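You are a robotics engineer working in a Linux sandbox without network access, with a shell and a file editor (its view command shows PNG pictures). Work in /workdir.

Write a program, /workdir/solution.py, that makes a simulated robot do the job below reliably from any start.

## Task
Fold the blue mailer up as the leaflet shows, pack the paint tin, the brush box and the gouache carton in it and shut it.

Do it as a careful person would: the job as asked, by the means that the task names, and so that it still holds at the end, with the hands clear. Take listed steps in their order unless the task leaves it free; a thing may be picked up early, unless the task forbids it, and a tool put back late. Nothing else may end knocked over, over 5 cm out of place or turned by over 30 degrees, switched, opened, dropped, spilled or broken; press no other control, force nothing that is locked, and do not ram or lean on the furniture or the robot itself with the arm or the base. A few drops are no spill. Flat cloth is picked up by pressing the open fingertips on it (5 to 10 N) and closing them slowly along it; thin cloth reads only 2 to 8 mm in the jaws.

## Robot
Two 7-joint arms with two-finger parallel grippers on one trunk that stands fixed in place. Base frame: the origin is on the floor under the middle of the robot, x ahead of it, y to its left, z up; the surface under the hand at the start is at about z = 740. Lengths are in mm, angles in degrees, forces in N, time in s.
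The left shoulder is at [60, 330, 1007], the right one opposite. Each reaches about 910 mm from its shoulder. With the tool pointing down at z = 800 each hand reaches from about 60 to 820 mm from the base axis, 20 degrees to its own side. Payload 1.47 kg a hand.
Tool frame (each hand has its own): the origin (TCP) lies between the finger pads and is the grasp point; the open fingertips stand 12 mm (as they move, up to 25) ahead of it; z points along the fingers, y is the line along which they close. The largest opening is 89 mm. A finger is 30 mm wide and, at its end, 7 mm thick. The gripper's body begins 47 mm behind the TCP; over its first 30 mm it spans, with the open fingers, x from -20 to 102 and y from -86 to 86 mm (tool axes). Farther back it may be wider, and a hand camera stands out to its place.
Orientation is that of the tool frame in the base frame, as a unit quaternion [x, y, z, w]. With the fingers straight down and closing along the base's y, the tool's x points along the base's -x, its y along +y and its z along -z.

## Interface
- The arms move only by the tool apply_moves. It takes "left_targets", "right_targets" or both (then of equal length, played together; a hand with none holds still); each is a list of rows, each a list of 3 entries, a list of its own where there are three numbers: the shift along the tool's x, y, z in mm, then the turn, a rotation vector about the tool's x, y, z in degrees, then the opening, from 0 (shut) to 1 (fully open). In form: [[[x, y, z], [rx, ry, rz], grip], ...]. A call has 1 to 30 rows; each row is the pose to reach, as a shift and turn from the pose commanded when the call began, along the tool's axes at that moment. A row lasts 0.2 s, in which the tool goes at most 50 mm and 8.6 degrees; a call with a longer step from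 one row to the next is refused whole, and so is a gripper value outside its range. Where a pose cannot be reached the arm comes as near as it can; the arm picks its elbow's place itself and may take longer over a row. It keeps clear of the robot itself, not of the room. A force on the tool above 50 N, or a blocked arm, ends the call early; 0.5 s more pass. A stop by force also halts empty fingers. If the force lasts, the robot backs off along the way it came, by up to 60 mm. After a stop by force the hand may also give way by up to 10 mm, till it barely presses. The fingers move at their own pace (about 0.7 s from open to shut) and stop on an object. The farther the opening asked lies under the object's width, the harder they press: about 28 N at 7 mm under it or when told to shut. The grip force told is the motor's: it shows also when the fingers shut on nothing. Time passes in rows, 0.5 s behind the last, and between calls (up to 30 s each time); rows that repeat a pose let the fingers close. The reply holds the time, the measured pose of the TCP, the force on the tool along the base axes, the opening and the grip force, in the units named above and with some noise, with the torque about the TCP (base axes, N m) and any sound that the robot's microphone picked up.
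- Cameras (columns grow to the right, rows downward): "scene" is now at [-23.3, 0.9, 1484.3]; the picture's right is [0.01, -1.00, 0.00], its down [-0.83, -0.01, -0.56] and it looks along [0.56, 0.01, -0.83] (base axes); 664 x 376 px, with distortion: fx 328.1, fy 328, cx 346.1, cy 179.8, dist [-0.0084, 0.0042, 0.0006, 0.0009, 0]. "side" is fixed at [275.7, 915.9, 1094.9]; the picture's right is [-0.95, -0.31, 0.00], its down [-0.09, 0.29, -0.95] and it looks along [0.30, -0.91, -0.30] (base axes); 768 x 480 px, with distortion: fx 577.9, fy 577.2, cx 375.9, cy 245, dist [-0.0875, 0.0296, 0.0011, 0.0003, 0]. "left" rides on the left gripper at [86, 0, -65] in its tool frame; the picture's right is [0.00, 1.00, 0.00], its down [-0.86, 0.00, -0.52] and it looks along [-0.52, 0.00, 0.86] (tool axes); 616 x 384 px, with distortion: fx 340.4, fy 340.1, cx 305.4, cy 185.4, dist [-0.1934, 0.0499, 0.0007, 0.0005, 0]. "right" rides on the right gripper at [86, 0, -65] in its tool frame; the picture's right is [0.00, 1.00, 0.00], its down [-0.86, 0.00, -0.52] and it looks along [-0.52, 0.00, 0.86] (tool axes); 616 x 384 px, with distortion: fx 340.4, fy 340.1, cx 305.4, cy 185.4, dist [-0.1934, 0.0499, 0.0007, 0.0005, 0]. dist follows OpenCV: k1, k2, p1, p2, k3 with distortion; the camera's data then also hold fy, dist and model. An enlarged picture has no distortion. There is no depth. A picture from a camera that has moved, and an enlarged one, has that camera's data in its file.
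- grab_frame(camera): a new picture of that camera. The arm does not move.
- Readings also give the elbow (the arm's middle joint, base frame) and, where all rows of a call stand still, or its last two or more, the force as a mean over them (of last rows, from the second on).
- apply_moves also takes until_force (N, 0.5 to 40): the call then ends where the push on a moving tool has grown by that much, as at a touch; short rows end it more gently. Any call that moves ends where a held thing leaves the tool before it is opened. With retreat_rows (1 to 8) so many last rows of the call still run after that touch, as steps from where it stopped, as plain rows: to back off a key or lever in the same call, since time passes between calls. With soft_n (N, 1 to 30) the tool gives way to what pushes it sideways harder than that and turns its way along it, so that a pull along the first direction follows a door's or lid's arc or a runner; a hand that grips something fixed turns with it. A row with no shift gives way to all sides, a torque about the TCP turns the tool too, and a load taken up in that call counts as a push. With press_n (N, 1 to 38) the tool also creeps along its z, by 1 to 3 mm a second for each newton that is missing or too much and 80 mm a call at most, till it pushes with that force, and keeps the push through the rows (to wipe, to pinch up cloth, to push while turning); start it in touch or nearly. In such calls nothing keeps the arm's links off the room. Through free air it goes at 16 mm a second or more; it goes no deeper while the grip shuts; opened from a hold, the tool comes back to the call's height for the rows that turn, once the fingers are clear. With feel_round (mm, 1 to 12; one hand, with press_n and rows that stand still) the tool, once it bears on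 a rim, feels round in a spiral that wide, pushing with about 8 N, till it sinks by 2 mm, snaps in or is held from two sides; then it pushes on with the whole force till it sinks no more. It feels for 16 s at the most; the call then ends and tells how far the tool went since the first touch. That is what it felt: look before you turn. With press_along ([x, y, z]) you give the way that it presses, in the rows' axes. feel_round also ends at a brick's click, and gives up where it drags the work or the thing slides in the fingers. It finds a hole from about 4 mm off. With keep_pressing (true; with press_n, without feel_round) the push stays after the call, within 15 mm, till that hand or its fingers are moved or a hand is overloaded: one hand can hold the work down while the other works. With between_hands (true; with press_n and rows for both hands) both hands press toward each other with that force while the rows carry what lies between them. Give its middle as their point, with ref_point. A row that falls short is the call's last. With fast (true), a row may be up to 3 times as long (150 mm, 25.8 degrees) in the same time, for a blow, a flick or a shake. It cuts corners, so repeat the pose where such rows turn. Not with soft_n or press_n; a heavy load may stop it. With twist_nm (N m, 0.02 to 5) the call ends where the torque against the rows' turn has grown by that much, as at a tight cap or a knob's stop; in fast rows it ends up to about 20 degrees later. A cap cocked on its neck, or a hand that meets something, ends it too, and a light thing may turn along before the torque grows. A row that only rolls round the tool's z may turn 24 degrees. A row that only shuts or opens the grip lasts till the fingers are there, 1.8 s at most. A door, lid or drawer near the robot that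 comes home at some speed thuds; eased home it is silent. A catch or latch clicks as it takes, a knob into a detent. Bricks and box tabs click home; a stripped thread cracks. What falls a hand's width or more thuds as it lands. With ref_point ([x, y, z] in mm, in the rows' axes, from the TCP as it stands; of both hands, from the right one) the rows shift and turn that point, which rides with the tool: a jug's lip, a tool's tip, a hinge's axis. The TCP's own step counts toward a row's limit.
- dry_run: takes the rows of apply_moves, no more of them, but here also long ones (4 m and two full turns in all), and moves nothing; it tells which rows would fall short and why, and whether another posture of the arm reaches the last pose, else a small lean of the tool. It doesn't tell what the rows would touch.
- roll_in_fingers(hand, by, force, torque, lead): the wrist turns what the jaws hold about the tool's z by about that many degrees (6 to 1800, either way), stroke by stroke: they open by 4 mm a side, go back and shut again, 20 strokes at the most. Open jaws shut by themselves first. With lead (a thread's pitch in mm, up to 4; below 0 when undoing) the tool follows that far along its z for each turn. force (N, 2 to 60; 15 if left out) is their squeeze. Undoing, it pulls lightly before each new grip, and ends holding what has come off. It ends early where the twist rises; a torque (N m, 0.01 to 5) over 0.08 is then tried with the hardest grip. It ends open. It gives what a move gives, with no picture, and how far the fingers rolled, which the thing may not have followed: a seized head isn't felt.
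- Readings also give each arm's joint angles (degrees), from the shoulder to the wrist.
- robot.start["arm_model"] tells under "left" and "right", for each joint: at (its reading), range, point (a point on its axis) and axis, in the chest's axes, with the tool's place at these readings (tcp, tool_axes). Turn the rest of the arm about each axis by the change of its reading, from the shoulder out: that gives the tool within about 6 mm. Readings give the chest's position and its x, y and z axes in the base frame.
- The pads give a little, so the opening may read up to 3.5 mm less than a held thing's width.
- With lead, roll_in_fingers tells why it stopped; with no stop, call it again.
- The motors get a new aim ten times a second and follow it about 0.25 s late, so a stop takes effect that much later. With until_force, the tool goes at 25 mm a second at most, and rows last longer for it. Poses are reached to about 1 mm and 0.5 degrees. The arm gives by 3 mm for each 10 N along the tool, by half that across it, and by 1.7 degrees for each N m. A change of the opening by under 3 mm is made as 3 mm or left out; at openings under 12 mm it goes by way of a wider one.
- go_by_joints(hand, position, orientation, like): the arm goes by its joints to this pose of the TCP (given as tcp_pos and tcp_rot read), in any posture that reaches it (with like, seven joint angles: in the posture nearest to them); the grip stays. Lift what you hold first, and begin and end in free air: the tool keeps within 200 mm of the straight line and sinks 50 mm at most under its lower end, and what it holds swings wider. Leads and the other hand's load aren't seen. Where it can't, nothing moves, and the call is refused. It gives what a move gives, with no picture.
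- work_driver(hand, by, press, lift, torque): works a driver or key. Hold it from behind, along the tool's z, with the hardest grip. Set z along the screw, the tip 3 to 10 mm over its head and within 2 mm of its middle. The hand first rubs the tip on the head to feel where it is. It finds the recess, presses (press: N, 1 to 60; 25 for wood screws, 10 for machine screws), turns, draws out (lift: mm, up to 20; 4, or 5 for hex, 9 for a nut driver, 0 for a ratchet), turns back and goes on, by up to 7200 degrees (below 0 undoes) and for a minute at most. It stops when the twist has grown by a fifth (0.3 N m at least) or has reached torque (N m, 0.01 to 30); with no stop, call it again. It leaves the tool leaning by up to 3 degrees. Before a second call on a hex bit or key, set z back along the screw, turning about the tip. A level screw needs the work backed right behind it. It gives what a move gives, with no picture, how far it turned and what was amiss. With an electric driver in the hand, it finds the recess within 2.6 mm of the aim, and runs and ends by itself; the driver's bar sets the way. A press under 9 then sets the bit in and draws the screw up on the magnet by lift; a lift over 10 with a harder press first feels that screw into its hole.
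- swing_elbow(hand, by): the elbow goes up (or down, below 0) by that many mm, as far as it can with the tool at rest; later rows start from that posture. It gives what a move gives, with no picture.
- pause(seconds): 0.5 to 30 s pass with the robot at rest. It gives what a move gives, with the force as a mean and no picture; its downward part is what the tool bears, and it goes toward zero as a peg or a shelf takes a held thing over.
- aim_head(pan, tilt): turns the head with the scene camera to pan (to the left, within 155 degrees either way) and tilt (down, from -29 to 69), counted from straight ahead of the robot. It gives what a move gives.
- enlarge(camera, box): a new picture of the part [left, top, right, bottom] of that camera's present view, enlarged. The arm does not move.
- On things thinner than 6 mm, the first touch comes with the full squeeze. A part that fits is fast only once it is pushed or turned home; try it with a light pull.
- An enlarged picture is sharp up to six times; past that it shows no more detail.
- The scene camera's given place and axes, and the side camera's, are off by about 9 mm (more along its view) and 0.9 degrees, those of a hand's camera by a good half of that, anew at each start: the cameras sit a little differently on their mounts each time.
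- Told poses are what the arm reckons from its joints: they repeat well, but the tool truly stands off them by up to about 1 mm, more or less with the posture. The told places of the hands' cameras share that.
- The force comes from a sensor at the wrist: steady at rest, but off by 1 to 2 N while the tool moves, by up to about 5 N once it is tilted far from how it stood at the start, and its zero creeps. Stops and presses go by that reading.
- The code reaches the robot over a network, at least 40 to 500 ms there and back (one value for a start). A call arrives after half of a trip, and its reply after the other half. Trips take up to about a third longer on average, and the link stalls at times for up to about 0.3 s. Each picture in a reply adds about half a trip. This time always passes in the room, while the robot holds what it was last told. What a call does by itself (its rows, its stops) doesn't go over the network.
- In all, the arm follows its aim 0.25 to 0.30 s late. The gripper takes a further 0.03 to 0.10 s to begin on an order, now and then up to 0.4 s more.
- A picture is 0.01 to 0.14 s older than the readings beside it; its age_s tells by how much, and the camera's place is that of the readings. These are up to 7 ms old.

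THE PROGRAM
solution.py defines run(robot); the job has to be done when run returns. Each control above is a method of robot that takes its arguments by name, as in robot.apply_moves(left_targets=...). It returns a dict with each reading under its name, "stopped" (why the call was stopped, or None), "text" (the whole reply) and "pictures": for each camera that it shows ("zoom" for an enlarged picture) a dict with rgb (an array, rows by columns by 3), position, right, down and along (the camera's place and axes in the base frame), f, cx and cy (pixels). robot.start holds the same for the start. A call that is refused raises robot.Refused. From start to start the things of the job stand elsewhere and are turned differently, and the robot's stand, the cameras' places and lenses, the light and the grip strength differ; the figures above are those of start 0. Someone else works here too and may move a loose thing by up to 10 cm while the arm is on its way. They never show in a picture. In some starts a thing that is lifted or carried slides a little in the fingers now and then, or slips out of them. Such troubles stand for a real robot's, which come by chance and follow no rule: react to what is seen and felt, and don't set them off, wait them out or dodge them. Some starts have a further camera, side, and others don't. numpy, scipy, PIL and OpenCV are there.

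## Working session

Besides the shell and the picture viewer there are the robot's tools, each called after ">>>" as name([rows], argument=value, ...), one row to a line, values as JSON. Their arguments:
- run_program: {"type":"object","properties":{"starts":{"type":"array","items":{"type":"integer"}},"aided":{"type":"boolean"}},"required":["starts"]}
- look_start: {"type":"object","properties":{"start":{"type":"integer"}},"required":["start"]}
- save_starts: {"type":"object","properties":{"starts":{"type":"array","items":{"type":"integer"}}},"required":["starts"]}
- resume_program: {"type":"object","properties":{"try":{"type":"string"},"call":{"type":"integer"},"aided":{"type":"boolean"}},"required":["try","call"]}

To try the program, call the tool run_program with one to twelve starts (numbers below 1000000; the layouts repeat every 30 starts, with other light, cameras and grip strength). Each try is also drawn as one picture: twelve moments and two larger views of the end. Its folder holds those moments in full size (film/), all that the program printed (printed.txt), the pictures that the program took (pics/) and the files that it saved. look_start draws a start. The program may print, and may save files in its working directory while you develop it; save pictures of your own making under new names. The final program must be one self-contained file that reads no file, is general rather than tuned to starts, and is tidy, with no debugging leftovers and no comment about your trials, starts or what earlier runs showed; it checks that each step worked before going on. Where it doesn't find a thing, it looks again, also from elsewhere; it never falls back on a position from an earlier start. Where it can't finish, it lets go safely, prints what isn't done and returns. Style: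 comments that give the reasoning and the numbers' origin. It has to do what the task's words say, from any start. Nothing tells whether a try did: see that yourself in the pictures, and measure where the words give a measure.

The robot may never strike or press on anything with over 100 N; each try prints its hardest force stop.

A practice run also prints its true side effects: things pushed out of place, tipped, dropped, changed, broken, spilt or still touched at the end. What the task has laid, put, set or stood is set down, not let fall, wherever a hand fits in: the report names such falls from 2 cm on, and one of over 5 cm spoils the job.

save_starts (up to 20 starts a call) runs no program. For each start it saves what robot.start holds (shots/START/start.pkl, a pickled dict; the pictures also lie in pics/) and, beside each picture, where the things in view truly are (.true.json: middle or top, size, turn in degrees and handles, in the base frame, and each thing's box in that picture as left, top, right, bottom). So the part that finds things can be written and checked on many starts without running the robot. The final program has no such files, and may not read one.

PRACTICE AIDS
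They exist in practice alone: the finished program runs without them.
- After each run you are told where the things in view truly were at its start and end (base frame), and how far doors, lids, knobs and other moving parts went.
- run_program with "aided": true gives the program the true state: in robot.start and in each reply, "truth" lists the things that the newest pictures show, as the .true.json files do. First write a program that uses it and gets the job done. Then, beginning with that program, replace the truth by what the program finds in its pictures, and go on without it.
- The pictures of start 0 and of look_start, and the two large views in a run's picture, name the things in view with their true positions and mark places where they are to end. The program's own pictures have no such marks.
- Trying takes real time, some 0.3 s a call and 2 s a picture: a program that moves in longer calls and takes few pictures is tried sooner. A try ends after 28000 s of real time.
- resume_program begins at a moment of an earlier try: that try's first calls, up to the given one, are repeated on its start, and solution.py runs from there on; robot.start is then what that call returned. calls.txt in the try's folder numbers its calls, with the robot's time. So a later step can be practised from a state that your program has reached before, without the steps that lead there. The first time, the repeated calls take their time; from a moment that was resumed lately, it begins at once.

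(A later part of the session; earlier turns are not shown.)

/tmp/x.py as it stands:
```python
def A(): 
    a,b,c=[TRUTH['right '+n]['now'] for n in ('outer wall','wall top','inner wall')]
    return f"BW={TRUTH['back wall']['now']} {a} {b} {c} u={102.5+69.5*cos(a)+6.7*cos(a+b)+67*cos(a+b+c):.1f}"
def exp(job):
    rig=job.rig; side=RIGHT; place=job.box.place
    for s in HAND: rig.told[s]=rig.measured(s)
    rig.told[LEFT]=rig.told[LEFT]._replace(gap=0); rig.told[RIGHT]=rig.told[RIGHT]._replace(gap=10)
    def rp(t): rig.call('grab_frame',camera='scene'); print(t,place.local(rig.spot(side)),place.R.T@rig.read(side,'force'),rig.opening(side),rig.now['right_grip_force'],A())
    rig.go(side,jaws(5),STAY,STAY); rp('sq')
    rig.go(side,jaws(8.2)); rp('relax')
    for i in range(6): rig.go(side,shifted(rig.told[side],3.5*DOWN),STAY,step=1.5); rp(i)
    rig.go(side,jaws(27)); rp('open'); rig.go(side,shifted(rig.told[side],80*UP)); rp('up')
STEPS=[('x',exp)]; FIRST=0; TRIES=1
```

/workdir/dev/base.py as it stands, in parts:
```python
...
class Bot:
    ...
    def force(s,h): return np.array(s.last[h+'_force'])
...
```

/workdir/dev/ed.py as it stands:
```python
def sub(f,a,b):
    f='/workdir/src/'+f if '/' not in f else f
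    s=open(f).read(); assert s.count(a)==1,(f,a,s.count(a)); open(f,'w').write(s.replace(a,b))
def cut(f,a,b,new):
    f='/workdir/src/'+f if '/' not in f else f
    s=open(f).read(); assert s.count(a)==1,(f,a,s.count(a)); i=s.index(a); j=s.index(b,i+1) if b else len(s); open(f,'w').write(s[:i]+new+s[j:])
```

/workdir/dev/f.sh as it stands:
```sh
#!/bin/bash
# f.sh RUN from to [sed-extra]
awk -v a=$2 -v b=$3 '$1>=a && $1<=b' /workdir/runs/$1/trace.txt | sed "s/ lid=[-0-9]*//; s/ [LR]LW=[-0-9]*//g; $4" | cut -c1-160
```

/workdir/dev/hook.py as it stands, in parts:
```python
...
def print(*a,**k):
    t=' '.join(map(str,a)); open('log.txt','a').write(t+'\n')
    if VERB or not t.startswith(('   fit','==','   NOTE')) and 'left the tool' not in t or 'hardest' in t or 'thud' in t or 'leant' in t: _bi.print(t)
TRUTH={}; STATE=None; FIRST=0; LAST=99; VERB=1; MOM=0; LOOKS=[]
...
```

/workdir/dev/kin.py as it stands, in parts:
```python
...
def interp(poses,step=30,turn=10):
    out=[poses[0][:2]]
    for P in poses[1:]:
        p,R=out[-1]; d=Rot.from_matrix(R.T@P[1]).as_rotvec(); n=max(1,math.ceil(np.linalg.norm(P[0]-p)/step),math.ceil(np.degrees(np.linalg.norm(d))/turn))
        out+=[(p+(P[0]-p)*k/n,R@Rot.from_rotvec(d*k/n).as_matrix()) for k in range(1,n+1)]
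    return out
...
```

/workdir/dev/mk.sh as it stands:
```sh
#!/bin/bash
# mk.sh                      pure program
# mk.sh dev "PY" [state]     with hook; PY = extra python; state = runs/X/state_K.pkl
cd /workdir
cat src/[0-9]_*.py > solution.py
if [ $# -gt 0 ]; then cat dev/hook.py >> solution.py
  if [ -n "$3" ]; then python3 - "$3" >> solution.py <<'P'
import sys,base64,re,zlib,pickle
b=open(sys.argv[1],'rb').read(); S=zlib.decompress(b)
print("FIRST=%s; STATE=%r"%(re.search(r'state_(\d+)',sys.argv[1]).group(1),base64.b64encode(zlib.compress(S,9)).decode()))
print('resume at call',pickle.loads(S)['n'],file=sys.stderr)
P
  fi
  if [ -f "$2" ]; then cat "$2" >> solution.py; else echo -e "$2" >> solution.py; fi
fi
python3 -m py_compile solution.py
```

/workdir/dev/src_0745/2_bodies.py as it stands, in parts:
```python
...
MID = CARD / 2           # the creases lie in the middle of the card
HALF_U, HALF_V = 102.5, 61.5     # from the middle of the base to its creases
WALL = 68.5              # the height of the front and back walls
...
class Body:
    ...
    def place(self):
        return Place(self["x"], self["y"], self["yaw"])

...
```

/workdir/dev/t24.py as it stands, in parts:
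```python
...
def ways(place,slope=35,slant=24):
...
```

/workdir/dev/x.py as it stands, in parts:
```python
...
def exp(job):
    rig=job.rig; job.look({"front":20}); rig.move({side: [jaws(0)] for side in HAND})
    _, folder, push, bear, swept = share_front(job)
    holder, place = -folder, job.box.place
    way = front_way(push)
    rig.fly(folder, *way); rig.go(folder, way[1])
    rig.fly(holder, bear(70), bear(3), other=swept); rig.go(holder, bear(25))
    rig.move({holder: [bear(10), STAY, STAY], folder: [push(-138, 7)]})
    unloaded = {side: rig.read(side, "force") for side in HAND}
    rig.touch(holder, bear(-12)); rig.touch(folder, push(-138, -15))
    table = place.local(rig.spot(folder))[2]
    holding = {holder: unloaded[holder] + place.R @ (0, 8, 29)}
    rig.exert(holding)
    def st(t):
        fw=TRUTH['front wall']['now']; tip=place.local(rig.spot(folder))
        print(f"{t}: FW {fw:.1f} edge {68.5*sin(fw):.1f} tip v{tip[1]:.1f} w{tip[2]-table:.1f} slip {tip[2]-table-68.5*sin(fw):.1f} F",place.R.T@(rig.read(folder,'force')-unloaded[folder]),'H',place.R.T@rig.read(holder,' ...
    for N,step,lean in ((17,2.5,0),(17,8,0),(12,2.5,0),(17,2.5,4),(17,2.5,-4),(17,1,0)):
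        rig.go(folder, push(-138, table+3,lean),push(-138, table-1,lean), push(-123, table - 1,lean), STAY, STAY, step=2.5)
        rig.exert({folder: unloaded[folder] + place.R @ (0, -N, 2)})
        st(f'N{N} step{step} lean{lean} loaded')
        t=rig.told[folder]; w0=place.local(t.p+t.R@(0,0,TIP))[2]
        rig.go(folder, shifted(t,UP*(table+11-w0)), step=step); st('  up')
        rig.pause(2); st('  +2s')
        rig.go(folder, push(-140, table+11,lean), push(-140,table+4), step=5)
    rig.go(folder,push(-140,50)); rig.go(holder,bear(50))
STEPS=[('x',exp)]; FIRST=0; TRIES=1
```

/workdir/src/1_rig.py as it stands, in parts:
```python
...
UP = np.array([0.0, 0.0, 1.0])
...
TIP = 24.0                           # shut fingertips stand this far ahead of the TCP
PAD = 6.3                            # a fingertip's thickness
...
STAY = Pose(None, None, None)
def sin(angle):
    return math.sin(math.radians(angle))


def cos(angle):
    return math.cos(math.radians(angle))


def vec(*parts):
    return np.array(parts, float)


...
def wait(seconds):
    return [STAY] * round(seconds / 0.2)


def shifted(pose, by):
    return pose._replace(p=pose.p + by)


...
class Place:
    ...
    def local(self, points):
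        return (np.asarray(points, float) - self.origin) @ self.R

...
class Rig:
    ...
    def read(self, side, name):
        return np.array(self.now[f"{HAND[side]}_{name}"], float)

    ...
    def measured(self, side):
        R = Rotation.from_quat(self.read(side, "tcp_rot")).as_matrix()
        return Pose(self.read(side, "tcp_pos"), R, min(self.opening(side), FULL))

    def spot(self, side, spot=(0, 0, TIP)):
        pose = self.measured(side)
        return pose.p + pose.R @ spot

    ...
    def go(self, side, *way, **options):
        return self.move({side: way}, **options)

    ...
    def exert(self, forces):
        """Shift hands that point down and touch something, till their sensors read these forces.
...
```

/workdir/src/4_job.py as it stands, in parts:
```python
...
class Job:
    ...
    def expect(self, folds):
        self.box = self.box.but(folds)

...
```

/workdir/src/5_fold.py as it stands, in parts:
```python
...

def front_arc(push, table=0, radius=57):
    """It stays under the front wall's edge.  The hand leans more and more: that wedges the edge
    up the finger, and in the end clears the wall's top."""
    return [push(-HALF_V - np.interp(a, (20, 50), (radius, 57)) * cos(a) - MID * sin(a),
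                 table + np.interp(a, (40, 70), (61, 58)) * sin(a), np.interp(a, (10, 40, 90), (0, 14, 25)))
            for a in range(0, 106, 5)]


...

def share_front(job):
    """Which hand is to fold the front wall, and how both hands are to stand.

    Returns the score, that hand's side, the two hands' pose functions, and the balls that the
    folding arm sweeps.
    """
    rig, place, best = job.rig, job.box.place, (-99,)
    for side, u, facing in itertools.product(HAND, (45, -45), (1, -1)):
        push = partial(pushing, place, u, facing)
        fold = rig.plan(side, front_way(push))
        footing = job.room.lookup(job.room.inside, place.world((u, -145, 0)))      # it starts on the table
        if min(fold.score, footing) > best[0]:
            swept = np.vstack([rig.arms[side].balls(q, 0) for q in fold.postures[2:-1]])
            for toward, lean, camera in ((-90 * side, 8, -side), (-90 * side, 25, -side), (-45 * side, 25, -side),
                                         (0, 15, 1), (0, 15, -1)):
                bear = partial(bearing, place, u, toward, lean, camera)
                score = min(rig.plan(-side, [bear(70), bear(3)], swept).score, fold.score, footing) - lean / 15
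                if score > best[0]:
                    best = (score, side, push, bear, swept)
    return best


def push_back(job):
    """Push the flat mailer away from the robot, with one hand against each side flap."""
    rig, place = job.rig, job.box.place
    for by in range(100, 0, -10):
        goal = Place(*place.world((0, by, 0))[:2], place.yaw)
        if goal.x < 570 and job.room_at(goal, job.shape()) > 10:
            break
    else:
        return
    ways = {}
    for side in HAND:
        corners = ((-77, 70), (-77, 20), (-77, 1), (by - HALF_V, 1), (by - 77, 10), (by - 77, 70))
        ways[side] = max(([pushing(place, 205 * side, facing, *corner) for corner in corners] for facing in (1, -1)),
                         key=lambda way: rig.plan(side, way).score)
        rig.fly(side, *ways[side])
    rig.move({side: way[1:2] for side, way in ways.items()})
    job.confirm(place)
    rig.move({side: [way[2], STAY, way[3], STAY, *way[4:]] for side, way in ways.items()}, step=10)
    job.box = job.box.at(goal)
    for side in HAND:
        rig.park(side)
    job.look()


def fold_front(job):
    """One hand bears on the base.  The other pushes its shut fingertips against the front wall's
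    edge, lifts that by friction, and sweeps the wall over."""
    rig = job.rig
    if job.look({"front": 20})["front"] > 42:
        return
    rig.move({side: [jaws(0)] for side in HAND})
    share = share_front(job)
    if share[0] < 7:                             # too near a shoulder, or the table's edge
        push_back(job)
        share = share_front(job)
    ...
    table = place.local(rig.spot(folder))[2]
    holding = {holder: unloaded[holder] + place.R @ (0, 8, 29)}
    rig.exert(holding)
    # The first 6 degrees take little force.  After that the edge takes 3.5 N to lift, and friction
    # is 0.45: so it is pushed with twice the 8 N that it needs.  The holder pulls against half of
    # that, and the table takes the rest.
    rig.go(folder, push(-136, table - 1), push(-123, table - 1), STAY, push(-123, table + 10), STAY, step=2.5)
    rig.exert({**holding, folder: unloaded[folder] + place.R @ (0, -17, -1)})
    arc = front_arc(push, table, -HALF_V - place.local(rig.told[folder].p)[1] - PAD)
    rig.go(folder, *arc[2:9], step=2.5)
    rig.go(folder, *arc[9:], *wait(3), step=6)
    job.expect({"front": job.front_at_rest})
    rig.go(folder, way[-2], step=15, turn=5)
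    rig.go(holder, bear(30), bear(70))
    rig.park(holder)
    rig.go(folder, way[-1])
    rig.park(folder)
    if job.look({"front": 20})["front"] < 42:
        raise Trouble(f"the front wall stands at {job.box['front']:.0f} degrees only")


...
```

```bash
cd /workdir; python3 - <<'E'
s=open('dev/x.py').read()
i=s.index('    def st(t):'); j=s.index("    rig.go(folder,push(-140,50))")
s=s[:i]+'''    def st(t):
        fw=TRUTH['front wall']['now']; m=rig.measured(folder); z=place.R.T@m.R[:,2]; f=push.args[2]
        tip=place.local(rig.spot(folder,(0,-PAD*f,TIP)))
        print(f"{t}: FW {fw:.1f} corner v{tip[1]:.1f} w{tip[2]-table:.1f} slip {tip[2]-table-68.5*sin(fw):.1f} lean {math.degrees(math.asin(z[1])):.1f} roll {math.degrees(math.asin(z[0])):.1f} twist {math.degrees(math.asin((place.R.T@m.R[:,0])[1])):.1f} F",place.R.T@(rig.read(folder,'force')-unloaded[folder]))
    for N,lean in ((16,0),(16,12)):
        rig.go(folder, push(-138, table+3),push(-138, table-1), push(-123, table - 1), STAY, STAY, step=2.5); st('touch')
        rig.go(folder, push(-123, table+8), STAY, step=2.5); st('up')
        if lean: rig.go(folder, push(-123, table+8,lean), STAY, turn=3); st('leant')
        rig.exert({folder: unloaded[folder] + place.R @ (0, -N, -1)})
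        st(f'N{N} lean{lean} loaded')
        for k in range(4 if not lean else 8):
            rig.go(folder, shifted(rig.told[folder],UP*2), step=2.5); st('  up')
        rig.go(folder, push(-140, table+20,lean), push(-140,table+4), step=5)
'''+s[j:]
open('dev/x.py','w').write(s)
E
dev/mk.sh dev dev/x.py runs/084_start6/state_1.pkl
```

```text
resume at call 18
```

>>> resume_program(try="084_start6", call=18, aided=true)

```text
start 6: the program ran to its end; ended at 85 s after 39 calls; force stops 0; side effects: none; picture: runs/085_start6/film.png
truly, at the start (base frame, mm): blue mailer middle [481.0, 225.0, 741.0], turned -81.0 degrees; paint tin middle [537.0, -127.0, 757.0], turned -58.0 degrees; blue mailer inside top [485.0, 226.0, 743.0], turned -81.0 degrees; brush box middle [471.0, -168.0, 757.0], turned -58.0 degrees; gouache carton middle [414.0, -204.0, 757.0], turned -58.0 degrees; goods board middle [477.0, -164.0, 744.0], turned -58.0 degrees; blue mailer front wall middle [386.0, 210.0, 741.0], turned to 0.0 degrees (shut 90.0, open 0.0); blue mailer left front ear middle [368.0, 337.0, 741.0], turned to -0.0 degrees (shut 90.0, open 0.0); blue mailer left outer wall middle [460.0, 361.0, 741.0], turned to 0.0 degrees (shut 90.0, open 0.0); blue mailer right front ear middle [407.0, 85.0, 741.0], turned to -0.0 degrees (shut 90.0, open 0.0); blue mailer left wall top middle [454.0, 399.0, 741.0], turned to 0.0 degrees (shut 90.0, open 0.0); blue mailer back wall middle [576.0, 240.0, 741.0], turned to -0.0 degrees (shut 90.0, open 0.0); blue mailer right outer wall middle [502.0, 89.0, 741.0], turned to 0.0 degrees (shut 90.0, open 0.0); blue mailer right inner wall middle [513.0, 14.0, 741.0], turned to 0.0 degrees (shut 90.0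, open 0.0); blue mailer left back ear middle [555.0, 365.0, 741.0], turned to 0.0 degrees (shut 90.0, open 0.0); blue mailer left inner wall middle [448.0, 436.0, 741.0], turned to 0.0 degrees (shut 90.0, open 0.0)
truly, at the end (base frame, mm): blue mailer middle [478.0, 225.0, 742.0], turned -81.0 degrees; paint tin middle [537.0, -127.0, 757.0], turned -58.0 degrees; blue mailer inside top [482.0, 225.0, 743.0], turned -81.0 degrees; brush box middle [471.0, -168.0, 757.0], turned -58.0 degrees; gouache carton middle [414.0, -204.0, 757.0], turned -58.0 degrees; blue mailer front wall middle [383.0, 210.0, 742.0], turned to 1.3 degrees (shut 90.0, open 0.0); blue mailer back wall middle [573.0, 240.0, 742.0], turned to 0.0 degrees (shut 90.0, open 0.0); blue mailer left front ear middle [364.0, 336.0, 742.0], turned to 0.0 degrees (shut 90.0, open 0.0); blue mailer left back ear middle [552.0, 365.0, 742.0], turned to 0.0 degrees (shut 90.0, open 0.0); blue mailer left outer wall middle [456.0, 361.0, 742.0], turned to 0.0 degrees (shut 90.0, open 0.0); blue mailer left wall top middle [450.0, 398.0, 742.0], turned to -0.0 degrees (shut 90.0, open 0.0); blue mailer lid middle [666.0, 254.0, 742.0], turned to -0.0 degrees (shut 90.0, open 0.0); blue mailer left lid wing middle [648.0, 371.0, 742.0], turned to 0.0 degrees (shut 90.0, open 0.0); blue mailer left inner wall middle [445.0, 435.0, 742.0], turned to -0.0 degrees (shut 90.0, open 0.0); blue mailer right front ear middle [404.0, 84.0, 742.0], turned to -0.0 degrees (shut 90.0, open 0.0); blue mailer right back ear middle [591.0, 113.0, 742.0], turned to 0.0 degrees (shut 90.0, open 0.0)
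truly, parts that move: blue mailer front wall turns from 90 (shut) to 0 (open) degrees: 0 at the start, 0 to 17.1 on the way, 1.3 at the end; blue mailer left front ear turns from 90 (shut) to 0 (open) degrees: -0 at the start, -0 to -0 on the way, 0 at the end; blue mailer left outer wall turns from 90 (shut) to 0 (open) degrees: 0 at the start, 0 to 0 on the way, 0 at the end; blue mailer right front ear turns from 90 (shut) to 0 (open) degrees: -0 at the start, -0 to -0 on the way, -0 at the end; blue mailer left wall top turns from 90 (shut) to 0 (open) degrees: 0 at the start, 0 to 0 on the way, -0 at the end; blue mailer back wall turns from 90 (shut) to 0 (open) degrees: -0 at the start, -0 to -0 on the way, 0 at the end; blue mailer right outer wall turns from 90 (shut) to 0 (open) degrees: 0 at the start, 0 to 0 on the way, 0 at the end; blue mailer right inner wall turns from 90 (shut) to 0 (open) degrees: 0 at the start, 0 to 0 on the way, 0 at the end
   fit 19 s1.00 c1054 (482,223,-81) e(1,-2,-0) front=1/0
   fit 19 s1.00 c1054 (482,223,-81) e(1,-2,-0) front=1/0
touch: FW 0.0 corner v-130.9 w-0.0 slip -0.0 lean -1.0 roll 0.3 twist -0.2 F [  6.3 -11.6   6.9]
up: FW 4.0 corner v-130.8 w4.8 slip 0.0 lean -1.0 roll 0.2 twist -0.0 F [ 1.9 -8.  -0.8]
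N16 lean0 loaded: FW 4.0 corner v-129.9 w4.5 slip -0.3 lean -1.4 roll 0.1 twist -0.6 F [ -0.6 -13.6  -0.4]
  up: FW 6.1 corner v-129.8 w7.1 slip -0.2 lean -1.4 roll 0.1 twist -0.6 F [ -0.5 -13.6  -0.3]
  up: FW 7.5 corner v-129.6 w8.7 slip -0.3 lean -1.4 roll 0.1 twist -0.5 F [ -0.7 -13.5  -0.5]
  up: FW 8.8 corner v-129.5 w10.2 slip -0.3 lean -1.4 roll 0.1 twist -0.5 F [ -0.7 -13.5  -0.3]
  up: FW 10.7 corner v-129.0 w12.4 slip -0.4 lean -1.3 roll 0.1 twist -0.5 F [ -1.2 -12.2  -0.7]
touch: FW -0.0 corner v-130.9 w-0.2 slip -0.2 lean -0.9 roll 0.2 twist -0.3 F [  5.2 -11.2   7.8]
up: FW 3.7 corner v-130.6 w4.1 slip -0.3 lean -0.9 roll 0.2 twist -0.2 F [ 0.5 -7.5 -0.4]
leant: FW 3.7 corner v-130.4 w4.2 slip -0.2 lean 11.5 roll -0.0 twist -0.2 F [-1.2 -7.5 -0.7]
N16 lean12 loaded: FW 3.7 corner v-129.6 w4.3 slip -0.2 lean 11.1 roll 0.1 twist -0.5 F [ -0.4 -13.4   0. ]
  up: FW 5.1 corner v-129.4 w6.3 slip 0.2 lean 11.1 roll -0.0 twist -0.5 F [ -0.6 -13.2  -0.1]
  up: FW 6.5 corner v-129.3 w7.8 slip 0.0 lean 11.1 roll -0.0 twist -0.5 F [ -0.8 -13.   -0.4]
  up: FW 8.2 corner v-129.1 w9.9 slip 0.1 lean 11.1 roll -0.0 twist -0.5 F [ -1.  -12.9  -0.4]
  up: FW 10.1 corner v-128.8 w12.0 slip -0.1 lean 11.1 roll -0.0 twist -0.5 F [ -1.1 -12.9  -0.6]
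  up: FW 11.9 corner v-128.4 w14.2 slip 0.1 lean 11.2 roll -0.0 twist -0.5 F [ -1.3 -11.5  -0.9]
  up: FW 13.6 corner v-128.1 w16.2 slip 0.1 lean 11.2 roll -0.1 twist -0.5 F [ -1.4 -11.4  -1.1]
  up: FW 15.4 corner v-127.6 w18.3 slip 0.1 lean 11.3 roll -0.1 twist -0.5 F [ -1.6 -10.8  -1. ]
  up: FW 17.1 corner v-127.0 w20.1 slip -0.0 lean 11.3 roll -0.1 twist -0.5 F [ -1.8 -10.2  -1.2]
== 0 x n=57 t=85 
The mailer is folded, packed and shut.
```

```bash
cd /workdir; cat > /tmp/e.py <<'E'
exec(open('dev/ed.py').read())
cut('src/5_fold.py','def front_arc(','def share_front','''def on_edge(push, angle, overlap=0):
    """On the front wall's edge, and reaching down past it by so much.  The hand leans more and
    more, which in the end clears the wall's top."""
    lean = np.interp(angle, (6, 15, 40, 90), (0, 8, 14, 25))
    slant = min(lean, 90 - angle)                # of the finger, or of the wall once that is steeper
    return push(-HALF_V - WALL * cos(angle) - MID * sin(angle) + overlap * sin(slant),
                WALL * sin(angle) - overlap * cos(slant), lean)


def front_way(push):
    return [push(-142, 85), push(-142, 25), push(-138, 0), *(on_edge(push, a, 12) for a in (35, 70, 105)),
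            push(-130, 55), push(-135, 105)]


''')
cut('src/5_fold.py','    arc = front_arc(','    job.expect({"front": job.front_at_rest})\n    rig.go(folder, way[-2]','''    lead = rig.told[folder].p - on_edge(push, 6).p
    rig.go(folder, *(shifted(on_edge(push, a), lead) for a in range(10, 41, 5)), *wait(1), step=2.5)
    # The edge now stays some 20 mm up, so the fingers can get under it.
    rig.go(folder, push(-142, 35, 12), push(-142, 8, 8), push(-132, 6, 8), step=10)
    rig.go(folder, *(on_edge(push, a, 12) for a in range(15, 106, 5)), *wait(3), step=6)
''')
sub('src/5_fold.py','''edge, lifts that by friction, and sweeps the wall over."""''','''edge and lifts that by friction; then it goes under the edge and sweeps the wall over."""''')
E
python3 /tmp/e.py; sed -n '/^def fold_front/,/^def lid_axes/p' src/5_fold.py; dev/mk.sh dev "VERB=0; TRIES=2; LAST=2"
```

```text
def fold_front(job):
    """One hand bears on the base.  The other pushes its shut fingertips against the front wall's
    edge and lifts that by friction; then it goes under the edge and sweeps the wall over."""
    rig = job.rig
    if job.look({"front": 20})["front"] > 42:
        return
    rig.move({side: [jaws(0)] for side in HAND})
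    share = share_front(job)
    if share[0] < 7:                             # too near a shoulder, or the table's edge
        push_back(job)
        share = share_front(job)
    if share[0] < -10:
        raise Trouble("the mailer lies out of reach")
    _, folder, push, bear, swept = share
    holder, place = -folder, job.box.place

    way = front_way(push)
    rig.fly(folder, *way)
    rig.go(folder, way[1])
    rig.fly(holder, bear(70), bear(3), other=swept)
    rig.go(holder, bear(25))
    job.confirm(place)
    rig.move({holder: [bear(10), STAY, STAY], folder: [push(-138, 7)]})
    unloaded = {side: rig.read(side, "force") for side in HAND}
    rig.touch(holder, bear(-12))
    rig.touch(folder, push(-138, -15))
    table = place.local(rig.spot(folder))[2]
    holding = {holder: unloaded[holder] + place.R @ (0, 8, 29)}
    rig.exert(holding)
    # The first 6 degrees take little force.  After that the edge takes 3.5 N to lift, and friction
    # is 0.45: so it is pushed with twice the 8 N that it needs.  The holder pulls against half of
    # that, and the table takes the rest.
    rig.go(folder, push(-136, table - 1), push(-123, table - 1), STAY, push(-123, table + 10), STAY, step=2.5)
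    rig.exert({**holding, folder: unloaded[folder] + place.R @ (0, -17, -1)})
    lead = rig.told[folder].p - on_edge(push, 6).p
    rig.go(folder, *(shifted(on_edge(push, a), lead) for a in range(10, 41, 5)), *wait(1), step=2.5)
    # The edge now stays some 20 mm up, so the fingers can get under it.
    rig.go(folder, push(-142, 35, 12), push(-142, 8, 8), push(-132, 6, 8), step=10)
    rig.go(folder, *(on_edge(push, a, 12) for a in range(15, 106, 5)), *wait(3), step=6)
    job.expect({"front": job.front_at_rest})
    rig.go(folder, way[-2], step=15, turn=5)
    rig.go(holder, bear(30), bear(70))
    rig.park(holder)
    rig.go(folder, way[-1])
    rig.park(folder)
    if job.look({"front": 20})["front"] < 42:
        raise Trouble(f"the front wall stands at {job.box['front']:.0f} degrees only")


def lid_axes(slope):
```

>>> run_program(starts=[0,11,6,24], aided=true)

```text
start 0: the program ran to its end; ended at 94 s after 45 calls; force stops 0; side effects: none; picture: runs/086_start0/film.png
truly, at the start (base frame, mm): blue mailer middle [510.0, 226.0, 741.0], turned -120.0 degrees; paint tin middle [546.0, -226.0, 757.0], turned -57.0 degrees; blue mailer inside top [514.0, 224.0, 743.0], turned -120.0 degrees; brush box middle [480.0, -268.0, 757.0], turned -57.0 degrees; gouache carton middle [424.0, -304.0, 757.0], turned -57.0 degrees; blue mailer right front ear middle [365.0, 163.0, 741.0], turned to -0.0 degrees (shut 90.0, open 0.0); blue mailer right outer wall middle [441.0, 107.0, 741.0], turned to 0.0 degrees (shut 90.0, open 0.0); blue mailer right wall top middle [422.0, 74.0, 741.0], turned to 0.0 degrees (shut 90.0, open 0.0); blue mailer front wall middle [427.0, 274.0, 741.0], turned to 0.0 degrees (shut 90.0, open 0.0);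 goods board middle [487.0, -264.0, 744.0], turned -57.0 degrees; blue mailer right inner wall middle [404.0, 42.0, 741.0], turned to 0.0 degrees (shut 90.0, open 0.0); blue mailer right back ear middle [529.0, 69.0, 741.0], turned to 0.0 degrees (shut 90.0, open 0.0); blue mailer back wall middle [594.0, 178.0, 741.0], turned to -0.0 degrees (shut 90.0, open 0.0); blue mailer left front ear middle [492.0, 384.0, 741.0], turned to -0.0 degrees (shut 90.0, open 0.0); blue mailer left outer wall middle [579.0, 346.0, 741.0], turned to 0.0 degrees (shut 90.0, open 0.0); blue mailer right lid wing middle [617.0, 29.0, 741.0], turned to 0.0 degrees (shut 90.0, open 0.0)
truly, at the end (base frame, mm): blue mailer middle [507.0, 227.0, 741.0], turned -120.0 degrees; paint tin middle [546.0, -226.0, 757.0], turned -57.0 degrees; blue mailer inside top [510.0, 225.0, 743.0], turned -120.0 degrees; brush box middle [480.0, -268.0, 757.0], turned -57.0 degrees; gouache carton middle [424.0, -304.0, 757.0], turned -57.0 degrees; blue mailer left front ear middle [501.0, 377.0, 770.0], turned to 0.0 degrees (shut 90.0, open 0.0); goods board middle [487.0, -264.0, 744.0], turned -57.0 degrees; blue mailer front wall middle [438.0, 266.0, 771.0], turned to 58.7 degrees (shut 90.0, open 0.0); blue mailer left wall top middle [593.0, 380.0, 742.0], turned to -0.0 degrees (shut 90.0, open 0.0); blue mailer left inner wall middle [612.0, 412.0, 742.0], turned to -0.0 degrees (shut 90.0, open 0.0); blue mailer left outer wall middle [575.0, 347.0, 742.0], turned to 0.1 degrees (shut 90.0, open 0.0); blue mailer right front ear middle [375.0, 155.0, 770.0], turned to -0.0 degrees (shut 90.0, open 0.0); blue mailer left back ear middle [652.0, 291.0, 742.0], turned to 0.0 degrees (shut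 90.0, open 0.0)
truly, parts that move: blue mailer right front ear turns from 90 (shut) to 0 (open) degrees: -0 at the start, -0 to -0 on the way, -0 at the end; blue mailer right outer wall turns from 90 (shut) to 0 (open) degrees: 0 at the start, 0 to 0.1 on the way, 0.1 at the end; blue mailer right wall top turns from 90 (shut) to 0 (open) degrees: 0 at the start, 0 to 0 on the way, -0 at the end; blue mailer front wall turns from 90 (shut) to 0 (open) degrees: 0 at the start, 0 to 105.7 on the way, 58.7 at the end; blue mailer right inner wall turns from 90 (shut) to 0 (open) degrees: 0 at the start, 0 to 0 on the way, 0 at the end; blue mailer right back ear turns from 90 (shut) to 0 (open) degrees: 0 at the start, 0 to 0 on the way, 0 at the end; blue mailer back wall turns from 90 (shut) to 0 (open) degrees: -0 at the start, -0 to -0 on the way, 0 at the end; blue mailer left front ear turns from 90 (shut) to 0 (open) degrees: -0 at the start, -0 to -0 on the way, 0 at the end
   WALL 2 -62
The mailer is folded, packed and shut.
FW=59

start 11: the program ran to its end; ended at 96 s after 46 calls; force stops 0; side effects: none; picture: runs/086_start11/film.png
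truly, at the start (base frame, mm): blue mailer middle [474.0, 235.0, 741.0], turned -126.0 degrees; paint tin middle [574.0, -245.0, 757.0], turned -123.0 degrees; blue mailer inside top [477.0, 232.0, 743.0], turned -126.0 degrees; brush box middle [509.0, -203.0, 757.0], turned -123.0 degrees; gouache carton middle [453.0, -166.0, 757.0], turned -123.0 degrees; blue mailer right outer wall middle [394.0, 122.0, 741.0], turned to 0.0 degrees (shut 90.0, open 0.0); blue mailer right front ear middle [323.0, 186.0, 741.0], turned to -0.0 degrees (shut 90.0, open 0.0); blue mailer front wall middle [396.0, 290.0, 741.0], turned to 0.0 degrees (shut 90.0, open 0.0); blue mailer right wall top middle [372.0, 92.0, 741.0], turned to 0.0 degrees (shut 90.0, open 0.0); goods board middle [516.0, -207.0, 744.0], turned -123.0 degrees; blue mailer right back ear middle [477.0, 76.0, 741.0], turned to 0.0 degrees (shut 90.0, open 0.0); blue mailer back wall middle [552.0, 179.0, 741.0], turned to -0.0 degrees (shut 90.0, open 0.0); blue mailer right inner wall middle [350.0, 61.0, 741.0], turned to 0.0 degrees (shut 90.0, open 0.0); blue mailer left outer wall middle [554.0, 347.0, 741.0], turned to 0.0 degrees (shut 90.0, open 0.0); blue mailer left front ear middle [471.0, 393.0, 741.0], turned to -0.0 degrees (shut 90.0, open 0.0); blue mailer right lid wing middle [560.0, 28.0, 741.0], turned to 0.0 degrees (shut 90.0, open 0.0)
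truly, at the end (base frame, mm): blue mailer middle [471.0, 235.0, 741.0], turned -125.0 degrees; paint tin middle [574.0, -245.0, 757.0], turned -123.0 degrees; blue mailer inside top [474.0, 233.0, 743.0], turned -125.0 degrees; brush box middle [509.0, -203.0, 757.0], turned -123.0 degrees; gouache carton middle [453.0, -166.0, 757.0], turned -123.0 degrees; blue mailer left front ear middle [481.0, 385.0, 770.0], turned to 0.0 degrees (shut 90.0, open 0.0); blue mailer front wall middle [407.0, 281.0, 771.0], turned to 59.5 degrees (shut 90.0, open 0.0); goods board middle [516.0, -207.0, 744.0], turned -123.0 degrees; blue mailer left wall top middle [572.0, 379.0, 742.0], turned to -0.0 degrees (shut 90.0, open 0.0); blue mailer left outer wall middle [551.0, 348.0, 742.0], turned to 0.1 degrees (shut 90.0, open 0.0); blue mailer left inner wall middle [594.0, 409.0, 742.0], turned to -0.0 degrees (shut 90.0, open 0.0); blue mailer right front ear middle [334.0, 176.0, 770.0], turned to -0.0 degrees (shut 90.0, open 0.0); blue mailer left back ear middle [622.0, 285.0, 742.0], turned to 0.0 degrees (shut 90.0, open 0.0)
truly, parts that move: blue mailer right outer wall turns from 90 (shut) to 0 (open) degrees: 0 at the start, 0 to 0 on the way, 0 at the end; blue mailer right front ear turns from 90 (shut) to 0 (open) degrees: -0 at the start, -0 to -0 on the way, -0 at the end; blue mailer front wall turns from 90 (shut) to 0 (open) degrees: 0 at the start, 0 to 106.9 on the way, 59.5 at the end; blue mailer right wall top turns from 90 (shut) to 0 (open) degrees: 0 at the start, 0 to 0 on the way, -0 at the end; blue mailer right back ear turns from 90 (shut) to 0 (open) degrees: 0 at the start, 0 to 0 on the way, 0 at the end; blue mailer back wall turns from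 90 (shut) to 0 (open) degrees: -0 at the start, -0 to -0 on the way, 0 at the end; blue mailer right inner wall turns from 90 (shut) to 0 (open) degrees: 0 at the start, 0 to 0 on the way, 0 at the end; blue mailer left outer wall turns from 90 (shut) to 0 (open) degrees: 0 at the start, 0 to 0.1 on the way, 0.1 at the end
   WALL 2 -17
The mailer is folded, packed and shut.
FW=60

start 6: the program ran to its end; ended at 145 s after 77 calls; force stops 0; side effects: none; picture: runs/086_start6/film.png
truly, at the start (base frame, mm): blue mailer middle [481.0, 225.0, 741.0], turned -81.0 degrees; paint tin middle [537.0, -127.0, 757.0], turned -58.0 degrees; blue mailer inside top [485.0, 226.0, 743.0], turned -81.0 degrees; brush box middle [471.0, -168.0, 757.0], turned -58.0 degrees; gouache carton middle [414.0, -204.0, 757.0], turned -58.0 degrees; goods board middle [477.0, -164.0, 744.0], turned -58.0 degrees; blue mailer front wall middle [386.0, 210.0, 741.0], turned to 0.0 degrees (shut 90.0, open 0.0); blue mailer left front ear middle [368.0, 337.0, 741.0], turned to -0.0 degrees (shut 90.0, open 0.0); blue mailer left outer wall middle [460.0, 361.0, 741.0], turned to 0.0 degrees (shut 90.0, open 0.0); blue mailer right front ear middle [407.0, 85.0, 741.0], turned to -0.0 degrees (shut 90.0, open 0.0); blue mailer left wall top middle [454.0, 399.0, 741.0], turned to 0.0 degrees (shut 90.0, open 0.0); blue mailer back wall middle [576.0, 240.0, 741.0], turned to -0.0 degrees (shut 90.0, open 0.0); blue mailer right outer wall middle [502.0, 89.0, 741.0], turned to 0.0 degrees (shut 90.0, open 0.0); blue mailer right inner wall middle [513.0, 14.0, 741.0], turned to 0.0 degrees (shut 90.0, open 0.0); blue mailer left back ear middle [555.0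, 365.0, 741.0], turned to 0.0 degrees (shut 90.0, open 0.0); blue mailer left inner wall middle [448.0, 436.0, 741.0], turned to 0.0 degrees (shut 90.0, open 0.0)
truly, at the end (base frame, mm): blue mailer middle [475.0, 224.0, 741.0], turned -81.0 degrees; paint tin middle [537.0, -127.0, 757.0], turned -58.0 degrees; blue mailer inside top [479.0, 225.0, 743.0], turned -81.0 degrees; brush box middle [471.0, -168.0, 757.0], turned -58.0 degrees; gouache carton middle [414.0, -204.0, 757.0], turned -58.0 degrees; blue mailer left inner wall middle [441.0, 435.0, 742.0], turned to -0.0 degrees (shut 90.0, open 0.0); blue mailer left front ear middle [377.0, 338.0, 770.0], turned to 0.0 degrees (shut 90.0, open 0.0); blue mailer left wall top middle [447.0, 398.0, 742.0], turned to -0.0 degrees (shut 90.0, open 0.0); blue mailer left outer wall middle [453.0, 361.0, 742.0], turned to 0.0 degrees (shut 90.0, open 0.0); goods board middle [477.0, -164.0, 744.0], turned -58.0 degrees; blue mailer left back ear middle [548.0, 365.0, 742.0], turned to 0.0 degrees (shut 90.0, open 0.0); blue mailer front wall middle [397.0, 212.0, 771.0], turned to 58.5 degrees (shut 90.0, open 0.0); blue mailer left lid wing middle [645.0, 371.0, 742.0], turned to 0.0 degrees (shut 90.0, open 0.0); blue mailer back wall middle [570.0, 240.0, 742.0], turned to 0.0 degrees (shut 90.0, open 0.0)
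truly, parts that move: blue mailer front wall turns from 90 (shut) to 0 (open) degrees: 0 at the start, 0 to 105.7 on the way, 58.5 at the end; blue mailer left front ear turns from 90 (shut) to 0 (open) degrees: -0 at the start, -0 to -0 on the way, 0 at the end; blue mailer left outer wall turns from 90 (shut) to 0 (open) degrees: 0 at the start, 0 to 0 on the way, 0 at the end; blue mailer right front ear turns from 90 (shut) to 0 (open) degrees: -0 at the start, -0 to -0 on the way, -0 at the end; blue mailer left wall top turns from 90 (shut) to 0 (open) degrees: 0 at the start, 0 to 0 on the way, -0 at the end; blue mailer back wall turns from 90 (shut) to 0 (open) degrees: -0 at the start, -0 to -0 on the way, 0 at the end; blue mailer right outer wall turns from 90 (shut) to 0 (open) degrees: 0 at the start, 0 to 0 on the way, 0 at the end; blue mailer right inner wall turns from 90 (shut) to 0 (open) degrees: 0 at the start, 0 to 0 on the way, -0 at the end
   WALL 2 -15
   at call 50 
Trouble in folding up the front wall: the front wall stands at 2 degrees only.
The mailer is folded, packed and shut.
FW=58

start 24: the program ran to its end; ended at 133 s after 61 calls; force stops 1, the hardest at 50 N; side effects: none; picture: runs/086_start24/film.png
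truly, at the start (base frame, mm): blue mailer middle [391.0, 235.0, 741.0], turned -81.0 degrees; paint tin middle [578.0, -125.0, 757.0], turned -7.0 degrees; blue mailer inside top [395.0, 235.0, 743.0], turned -81.0 degrees; brush box middle [569.0, -202.0, 757.0], turned -7.0 degrees; gouache carton middle [561.0, -268.0, 757.0], turned -7.0 degrees; blue mailer right outer wall middle [412.0, 98.0, 741.0], turned to 0.0 degrees (shut 90.0, open 0.0); blue mailer right back ear middle [504.0, 123.0, 741.0], turned to 0.0 degrees (shut 90.0, open 0.0); blue mailer back wall middle [487.0, 249.0, 741.0], turned to -0.0 degrees (shut 90.0, open 0.0); blue mailer right wall top middle [418.0, 61.0, 741.0], turned to 0.0 degrees (shut 90.0, open 0.0); blue mailer right front ear middle [317.0, 94.0, 741.0], turned to -0.0 degrees (shut 90.0, open 0.0); blue mailer right inner wall middle [424.0, 24.0, 741.0], turned to 0.0 degrees (shut 90.0, open 0.0); blue mailer front wall middle [297.0, 220.0, 741.0], turned to 0.0 degrees (shut 90.0, open 0.0); blue mailer right lid wing middle [598.0, 147.0, 741.0], turned to 0.0 degrees (shut 90.0, open 0.0); blue mailer lid middle [580.0, 263.0, 741.0], turned to -0.0 degrees (shut 90.0, open 0.0); blue mailer left back ear middle [466.0, 375.0, 741.0], turned to 0.0 degrees (shut 90.0, open 0.0); blue mailer left outer wall middle [371.0, 371.0, 741.0], turned to 0.0 degrees (shut 90.0, open 0.0)
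truly, at the end (base frame, mm): blue mailer middle [403.0, 237.0, 741.0], turned -80.0 degrees; paint tin middle [578.0, -125.0, 757.0], turned -7.0 degrees; blue mailer inside top [407.0, 238.0, 743.0], turned -80.0 degrees; brush box middle [569.0, -202.0, 757.0], turned -7.0 degrees; gouache carton middle [561.0, -268.0, 757.0], turned -7.0 degrees; blue mailer left inner wall middle [367.0, 447.0, 742.0], turned to 0.0 degrees (shut 90.0, open 0.0); blue mailer left wall top middle [373.0, 410.0, 742.0], turned to -0.1 degrees (shut 90.0, open 0.0); blue mailer left front ear middle [304.0, 349.0, 770.0], turned to 0.0 degrees (shut 90.0, open 0.0); blue mailer left outer wall middle [380.0, 373.0, 742.0], turned to 0.2 degrees (shut 90.0, open 0.0); blue mailer left back ear middle [475.0, 379.0, 742.0], turned to 0.1 degrees (shut 90.0, open 0.0); blue mailer left lid wing middle [571.0, 386.0, 742.0], turned to 0.0 degrees (shut 90.0, open 0.0); goods board middle [570.0, -194.0, 744.0], turned -7.0 degrees; blue mailer front wall middle [325.0, 224.0, 771.0], turned to 58.0 degrees (shut 90.0, open 0.0); blue mailer back wall middle [498.0, 254.0, 742.0], turned to 0.0 degrees (shut 90.0, open 0.0); blue mailer lid middle [591.0, 270.0, 742.0], turned to -0.0 degrees (shut 90.0, open 0.0)
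truly, parts that move: blue mailer right outer wall turns from 90 (shut) to 0 (open) degrees: 0 at the start, 0 to 0 on the way, 0 at the end; blue mailer right back ear turns from 90 (shut) to 0 (open) degrees: 0 at the start, 0 to 0 on the way, 0 at the end; blue mailer back wall turns from 90 (shut) to 0 (open) degrees: -0 at the start, -0 to -0 on the way, 0 at the end; blue mailer right wall top turns from 90 (shut) to 0 (open) degrees: 0 at the start, 0 to 0 on the way, -0 at the end; blue mailer right front ear turns from 90 (shut) to 0 (open) degrees: -0 at the start, -0 to -0 on the way, 0 at the end; blue mailer right inner wall turns from 90 (shut) to 0 (open) degrees: 0 at the start, 0 to 0 on the way, 0 at the end; blue mailer front wall turns from 90 (shut) to 0 (open) degrees: 0 at the start, 0 to 104.5 on the way, 58 at the end; blue mailer right lid wing turns from 90 (shut) to 0 (open) degrees: 0 at the start, 0 to 0 on the way, 0 at the end
   WALL 2 -15
   STOP 24 stopped in row 8 (left hand): the force on the tool passed its limit at 50 N (the readings are from after the stop); the commanded
   at call 24 
Trouble in folding up the front wall: stopped in row 8 (left hand): the force on the tool passed its limit at 50 N (the readings are from after the stop); the commanded pose is now the measured one.
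The mailer is folded, packed and shut.
FW=58
```

```bash
cd /workdir; for r in $(ls -d runs/086*); do echo $r; grep -B1 -A7 -m1 "FW=[4-9] " $r/trace.txt | cut -c1-130; done
```

```text
runs/086_start0
33 apply 60s |l -44,-144,1 F-0,0,0 g0 |r -52,33,4 F3,7,22 g0 |  @0,-2,1 -0
34 apply 63s |l -45,-136,8 F-2,-10,-1 g0 |r -52,33,4 F3,7,22 g0 | FW=6 @-0,-1,1 -0
35 apply 65s |l -44,-135,7 F-0,-16,1 g0 |r -52,33,4 F1,8,21 g0 | FW=5 @-0,-1,1 -0
36 apply 70s |l -44,-116,46 F3,-14,8 g0 |r -52,33,4 F-0,8,21 g0 | FW=42 @-0,-1,1 -0
37 apply 73s |l -44,-138,6 F-1,-2,0 g0 |r -52,33,4 F1,8,21 g0 | FW=18 @-0,-1,1 -0
38 apply 80s |l -45,-54,51 F-1,-3,-1 g0 |r -52,33,4 F1,7,21 g0 | FW=106 @-0,-1,1 -0
39 apply 81s |l -45,-54,51 F-0,-3,-1 g0 |r -52,33,4 F1,7,21 g0 | FW=106 @-0,-1,1 -0
40 apply 83s |l -45,-136,55 F-0,0,-0 g0 |r -52,33,4 F1,7,21 g0 | FW=59 @-0,-1,1 -0
41 apply 85s |l -45,-136,55 F-0,0,-0 g0 |r -50,36,73 F1,0,-0 g0 | FW=59 @2,-3,1 -0
runs/086_start11
34 apply 61s |l -45,-144,1 F-0,-0,-0 g0 |r -52,31,4 F3,8,23 g0 |  @-1,-3,1 -0
35 apply 64s |l -44,-137,8 F-2,-13,-1 g0 |r -52,31,4 F3,8,23 g0 | FW=6 @-2,-2,1 -0
36 apply 66s |l -44,-137,7 F-1,-16,0 g0 |r -52,31,4 F2,7,22 g0 | FW=6 @-2,-2,1 -0
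37 apply 72s |l -44,-118,46 F3,-14,7 g0 |r -52,32,4 F1,8,22 g0 | FW=42 @-1,-2,1 1
38 apply 74s |l -44,-141,4 F-1,-8,2 g0 |r -52,32,4 F1,7,22 g0 | FW=17 @-1,-2,1 1
39 apply 81s |l -44,-55,52 F1,-4,-1 g0 |r -53,32,4 F1,7,22 g0 | FW=107 @-1,-2,1 1
40 apply 83s |l -45,-55,52 F0,-4,-1 g0 |r -52,31,4 F1,7,22 g0 | FW=107 @-1,-2,1 1
41 apply 84s |l -44,-137,55 F-0,-0,-0 g0 |r -52,31,4 F2,7,22 g0 | FW=60 @-1,-2,1 1
42 apply 86s |l -45,-136,55 F-0,0,-0 g0 |r -51,36,73 F-0,-0,-1 g0 | FW=60 @2,-4,1 1
runs/086_start24
48 apply 94s |l 45,27,3 F1,9,25 g0 |r 45,-144,1 F0,-0,-0 g0 |  @-0,0,1 -0
49 apply 98s |l 45,27,3 F0,8,26 g0 |r 45,-134,8 F1,-7,-1 g0 | FW=6 @-0,0,1 -0
50 apply 99s |l 45,27,3 F0,8,26 g0 |r 45,-134,7 F1,-13,0 g0 | FW=5 @-0,0,1 -0
51 apply 101s |l 45,27,3 F-0,7,28 g0 |r 45,-133,8 F2,-16,0 g0 | FW=6 @-0,0,1 -0
52 apply 107s |l 45,27,3 F-0,7,28 g0 |r 45,-113,48 F4,-12,7 g0 | FW=45 @-0,0,1 -0
53 apply 110s |l 45,27,3 F-0,6,29 g0 |r 45,-138,5 F0,-0,0 g0 | FW=20 @-0,0,1 -0
54 apply 116s |l 45,27,3 F-0,6,29 g0 |r 45,-54,54 F1,-4,-0 g0 | FW=104 @-0,0,1 -0
55 apply 118s |l 45,27,3 F-0,6,29 g0 |r 45,-54,54 F1,-3,-0 g0 | FW=104 @-0,0,1 -0
56 apply 121s |l 45,27,3 F-0,6,29 g0 |r 45,-135,55 F0,0,0 g0 | FW=58 @-0,0,1 -0
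runs/086_start6
33 apply 51s |l -41,29,4 F0,6,29 g0 |r -44,-146,1 F0,-0,0 g0 |  @-2,-1,1 0
34 apply 55s |l -41,29,4 F0,6,28 g0 |r -45,-138,8 F1,-7,-1 g0 | FW=6 @-2,-1,1 0
35 apply 56s |l -41,29,4 F0,6,29 g0 |r -45,-124,11 F0,0,0 g0 |  @-2,-1,1 0
36 apply 58s |l -41,29,4 F0,6,29 g0 |r -45,-118,11 F0,-0,0 g0 |  @-2,-1,1 0
37 apply 60s |l -41,29,4 F0,6,29 g0 |r -46,-112,12 F0,-0,0 g0 |  @-2,-1,1 0
38 apply 61s |l -41,29,4 F0,6,29 g0 |r -47,-106,12 F0,-0,0 g0 |  @-2,-2,1 0
39 apply 63s |l -41,29,4 F0,6,29 g0 |r -47,-100,13 F0,-0,0 g0 |  @-2,-2,1 0
40 apply 65s |l -41,29,4 F0,6,29 g0 |r -48,-93,13 F0,-0,0 g0 |  @-2,-2,1 0
41 apply 70s |l -41,29,4 F0,6,29 g0 |r -48,-79,48 F0,-0,0 g0 |  @-2,-2,1 0
```

```bash
cd /workdir; dev/f.sh 086_start24 18 44; dev/f.sh 084_start24 18 27; for r in runs/08[0-2]*; do grep -l "|l -20[0-9],-[0-9]*,.*|r 20[0-9]," $r/trace.txt; done
```

```text
19 apply 33s |  @-1,-0,1 0
20 go_by 37s |l -205,-84,70 F0,-0,0 g0 |  @-1,-0,1 0
21 go_by 42s |l -206,-83,70 F0,0,0 g0 |r 204,-83,70 F0,0,0 g0 |  @-1,-0,1 0
22 apply 43s |l -205,-83,20 F0,0,0 g0 |r 205,-83,20 F-0,0,-0 g0 |  @-1,-0,1 0
24 apply 46s |l -205,-54,1 F-0,0,0 g0 |r 205,-51,1 F0,1,-0 g0 |  @-0,17,2 1
25 apply 47s |l -205,-54,1 F0,0,0 g0 |r 205,-52,1 F0,0,0 g0 |  @-0,17,2 1
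26 apply 49s |l -205,-54,1 F0,-0,0 g0 |r 205,-53,71 F0,-0,-0 g0 |  @-0,17,2 1
27 apply 50s |l -205,-54,1 F0,0,0 g0 |r 205,-52,111 F-0,0,-0 g0 |  @-0,17,2 1
28 apply 51s |l -205,-54,1 F0,-0,0 g0 |r 205,-52,111 F-0,0,-0 g0 |  @-0,17,2 1
29 apply 53s |l -205,-54,71 F0,-0,0 g0 |r 205,-52,111 F-0,0,-0 g0 |  @-0,17,2 1
30 apply 54s |l -205,-54,111 F-0,-0,-0 g0 |r 205,-52,111 F-0,0,-0 g0 |  @-0,17,2 1
31 go_by 60s |l -205,-54,110 F-0,-0,-0 g0 |  @-0,17,2 1
32 go_by 62s |  @-0,17,2 1
34 apply 64s |  @-0,1,2 -0
35 go_by 68s |r 46,-148,85 F0,0,0 g0 |  @-0,1,2 -0
36 apply 69s |r 46,-147,26 F-0,0,0 g0 |  @-0,1,2 -0
37 go_by 74s |l 45,29,72 F-0,0,0 g0 |r 46,-148,25 F0,0,0 g0 |  @-0,1,2 -0
38 apply 76s |l 45,28,27 F-0,-0,-0 g0 |r 46,-148,25 F-0,0,0 g0 |  @-0,1,2 -0
40 apply 78s |l 45,29,12 F0,-0,-0 g0 |r 45,-144,7 F0,0,-0 g0 |  @-0,1,2 -0
41 apply 81s |l 44,29,5 F-0,-0,0 g0 |r 45,-144,7 F0,0,-0 g0 |  @-0,1,1 -0
42 apply 83s |l 44,29,5 F-0,-0,0 g0 |r 45,-144,1 F0,-0,1 g0 |  @-0,1,1 -0
43 apply 85s |l 45,28,4 F-1,3,8 g0 |r 45,-144,1 F0,0,0 g0 |  @-0,0,1 -0
44 apply 86s |l 45,29,3 F-2,5,18 g0 |r 45,-144,1 F0,0,0 g0 |  @-0,0,1 -0
19 apply 33s |  @-1,0,1 0
20 go_by 36s |l -205,-84,70 F-0,0,0 g0 |  @-1,0,1 0
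21 go_by 42s |l -205,-84,70 F-0,-0,0 g0 |r 205,-84,70 F-0,-0,-0 g0 |  @-1,0,1 0
22 apply 43s |l -205,-84,20 F0,-0,0 g0 |r 205,-83,20 F0,0,-0 g0 |  @-1,0,1 0
24 apply 49s |l -205,6,71 F0,-0,-0 g0 |r 206,6,70 F-0,0,-0 g0 |  @0,73,2 -3
25 go_by 51s |r 205,-84,70 F-0,0,-0 g0 |  @0,-17,2 -3
26 go_by 56s |  @0,-17,2 -3
runs/080_start24/trace.txt
runs/081_start26/trace.txt
```

```bash
cd /workdir; cat > /tmp/e.py <<'E'
exec(open('dev/ed.py').read())
sub('src/5_fold.py','''        corners = ((-77, 70), (-77, 20), (-77, 1), (by - HALF_V, 1), (by - 77, 10), (by - 77, 70))
''','''        # The tips stay 2 mm up: dragged over the table, they would dig in.
        corners = ((-77, 70), (-77, 20), (-77, 2), (by - HALF_V, 2), (by - 77, 10), (by - 77, 70))
''')
sub('src/5_fold.py','''*way[4:]] for side, way in ways.items()}, step=10)''','''*way[4:]] for side, way in ways.items()}, step=7)''')
cut('src/5_fold.py','    # The first 6 degrees take little force.','    # The edge now stays','''    # The edge takes 3.5 N to lift, and friction is 0.45: so it is pushed with twice the 8 N that it
    # needs.  The holder pulls against half of that, and the table takes the rest.
    rig.go(folder, push(-136, table - 1), push(-124, table - 1), STAY, STAY, step=2.5)
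    rig.exert({**holding, folder: unloaded[folder] + place.R @ (0, -18, 3)})
    lead = vec(*(rig.told[folder].p - on_edge(push, 0).p)[:2], table + 3)       # keeps that push
    rig.go(folder, *(shifted(on_edge(push, a), lead) for a in range(5, 41, 5)), *wait(1), step=2.5)
''')
sub('src/5_fold.py','''    rig.go(folder, push(-142, 35, 12), push(-142, 8, 8), push(-132, 6, 8), step=10)
    rig.go(folder, *(on_edge(push, a, 12) for a in range(15, 106, 5)), *wait(3), step=6)''','''    rig.go(folder, push(-142, 35, 12), push(-142, 10, 10), push(-134, 9, 10), step=10)
    rig.go(folder, *(on_edge(push, a, 12) for a in range(20, 106, 5)), *wait(3), step=6)''')
E
python3 /tmp/e.py; dev/mk.sh dev "VERB=0; TRIES=2; LAST=2"
```

```text
(no output)
```

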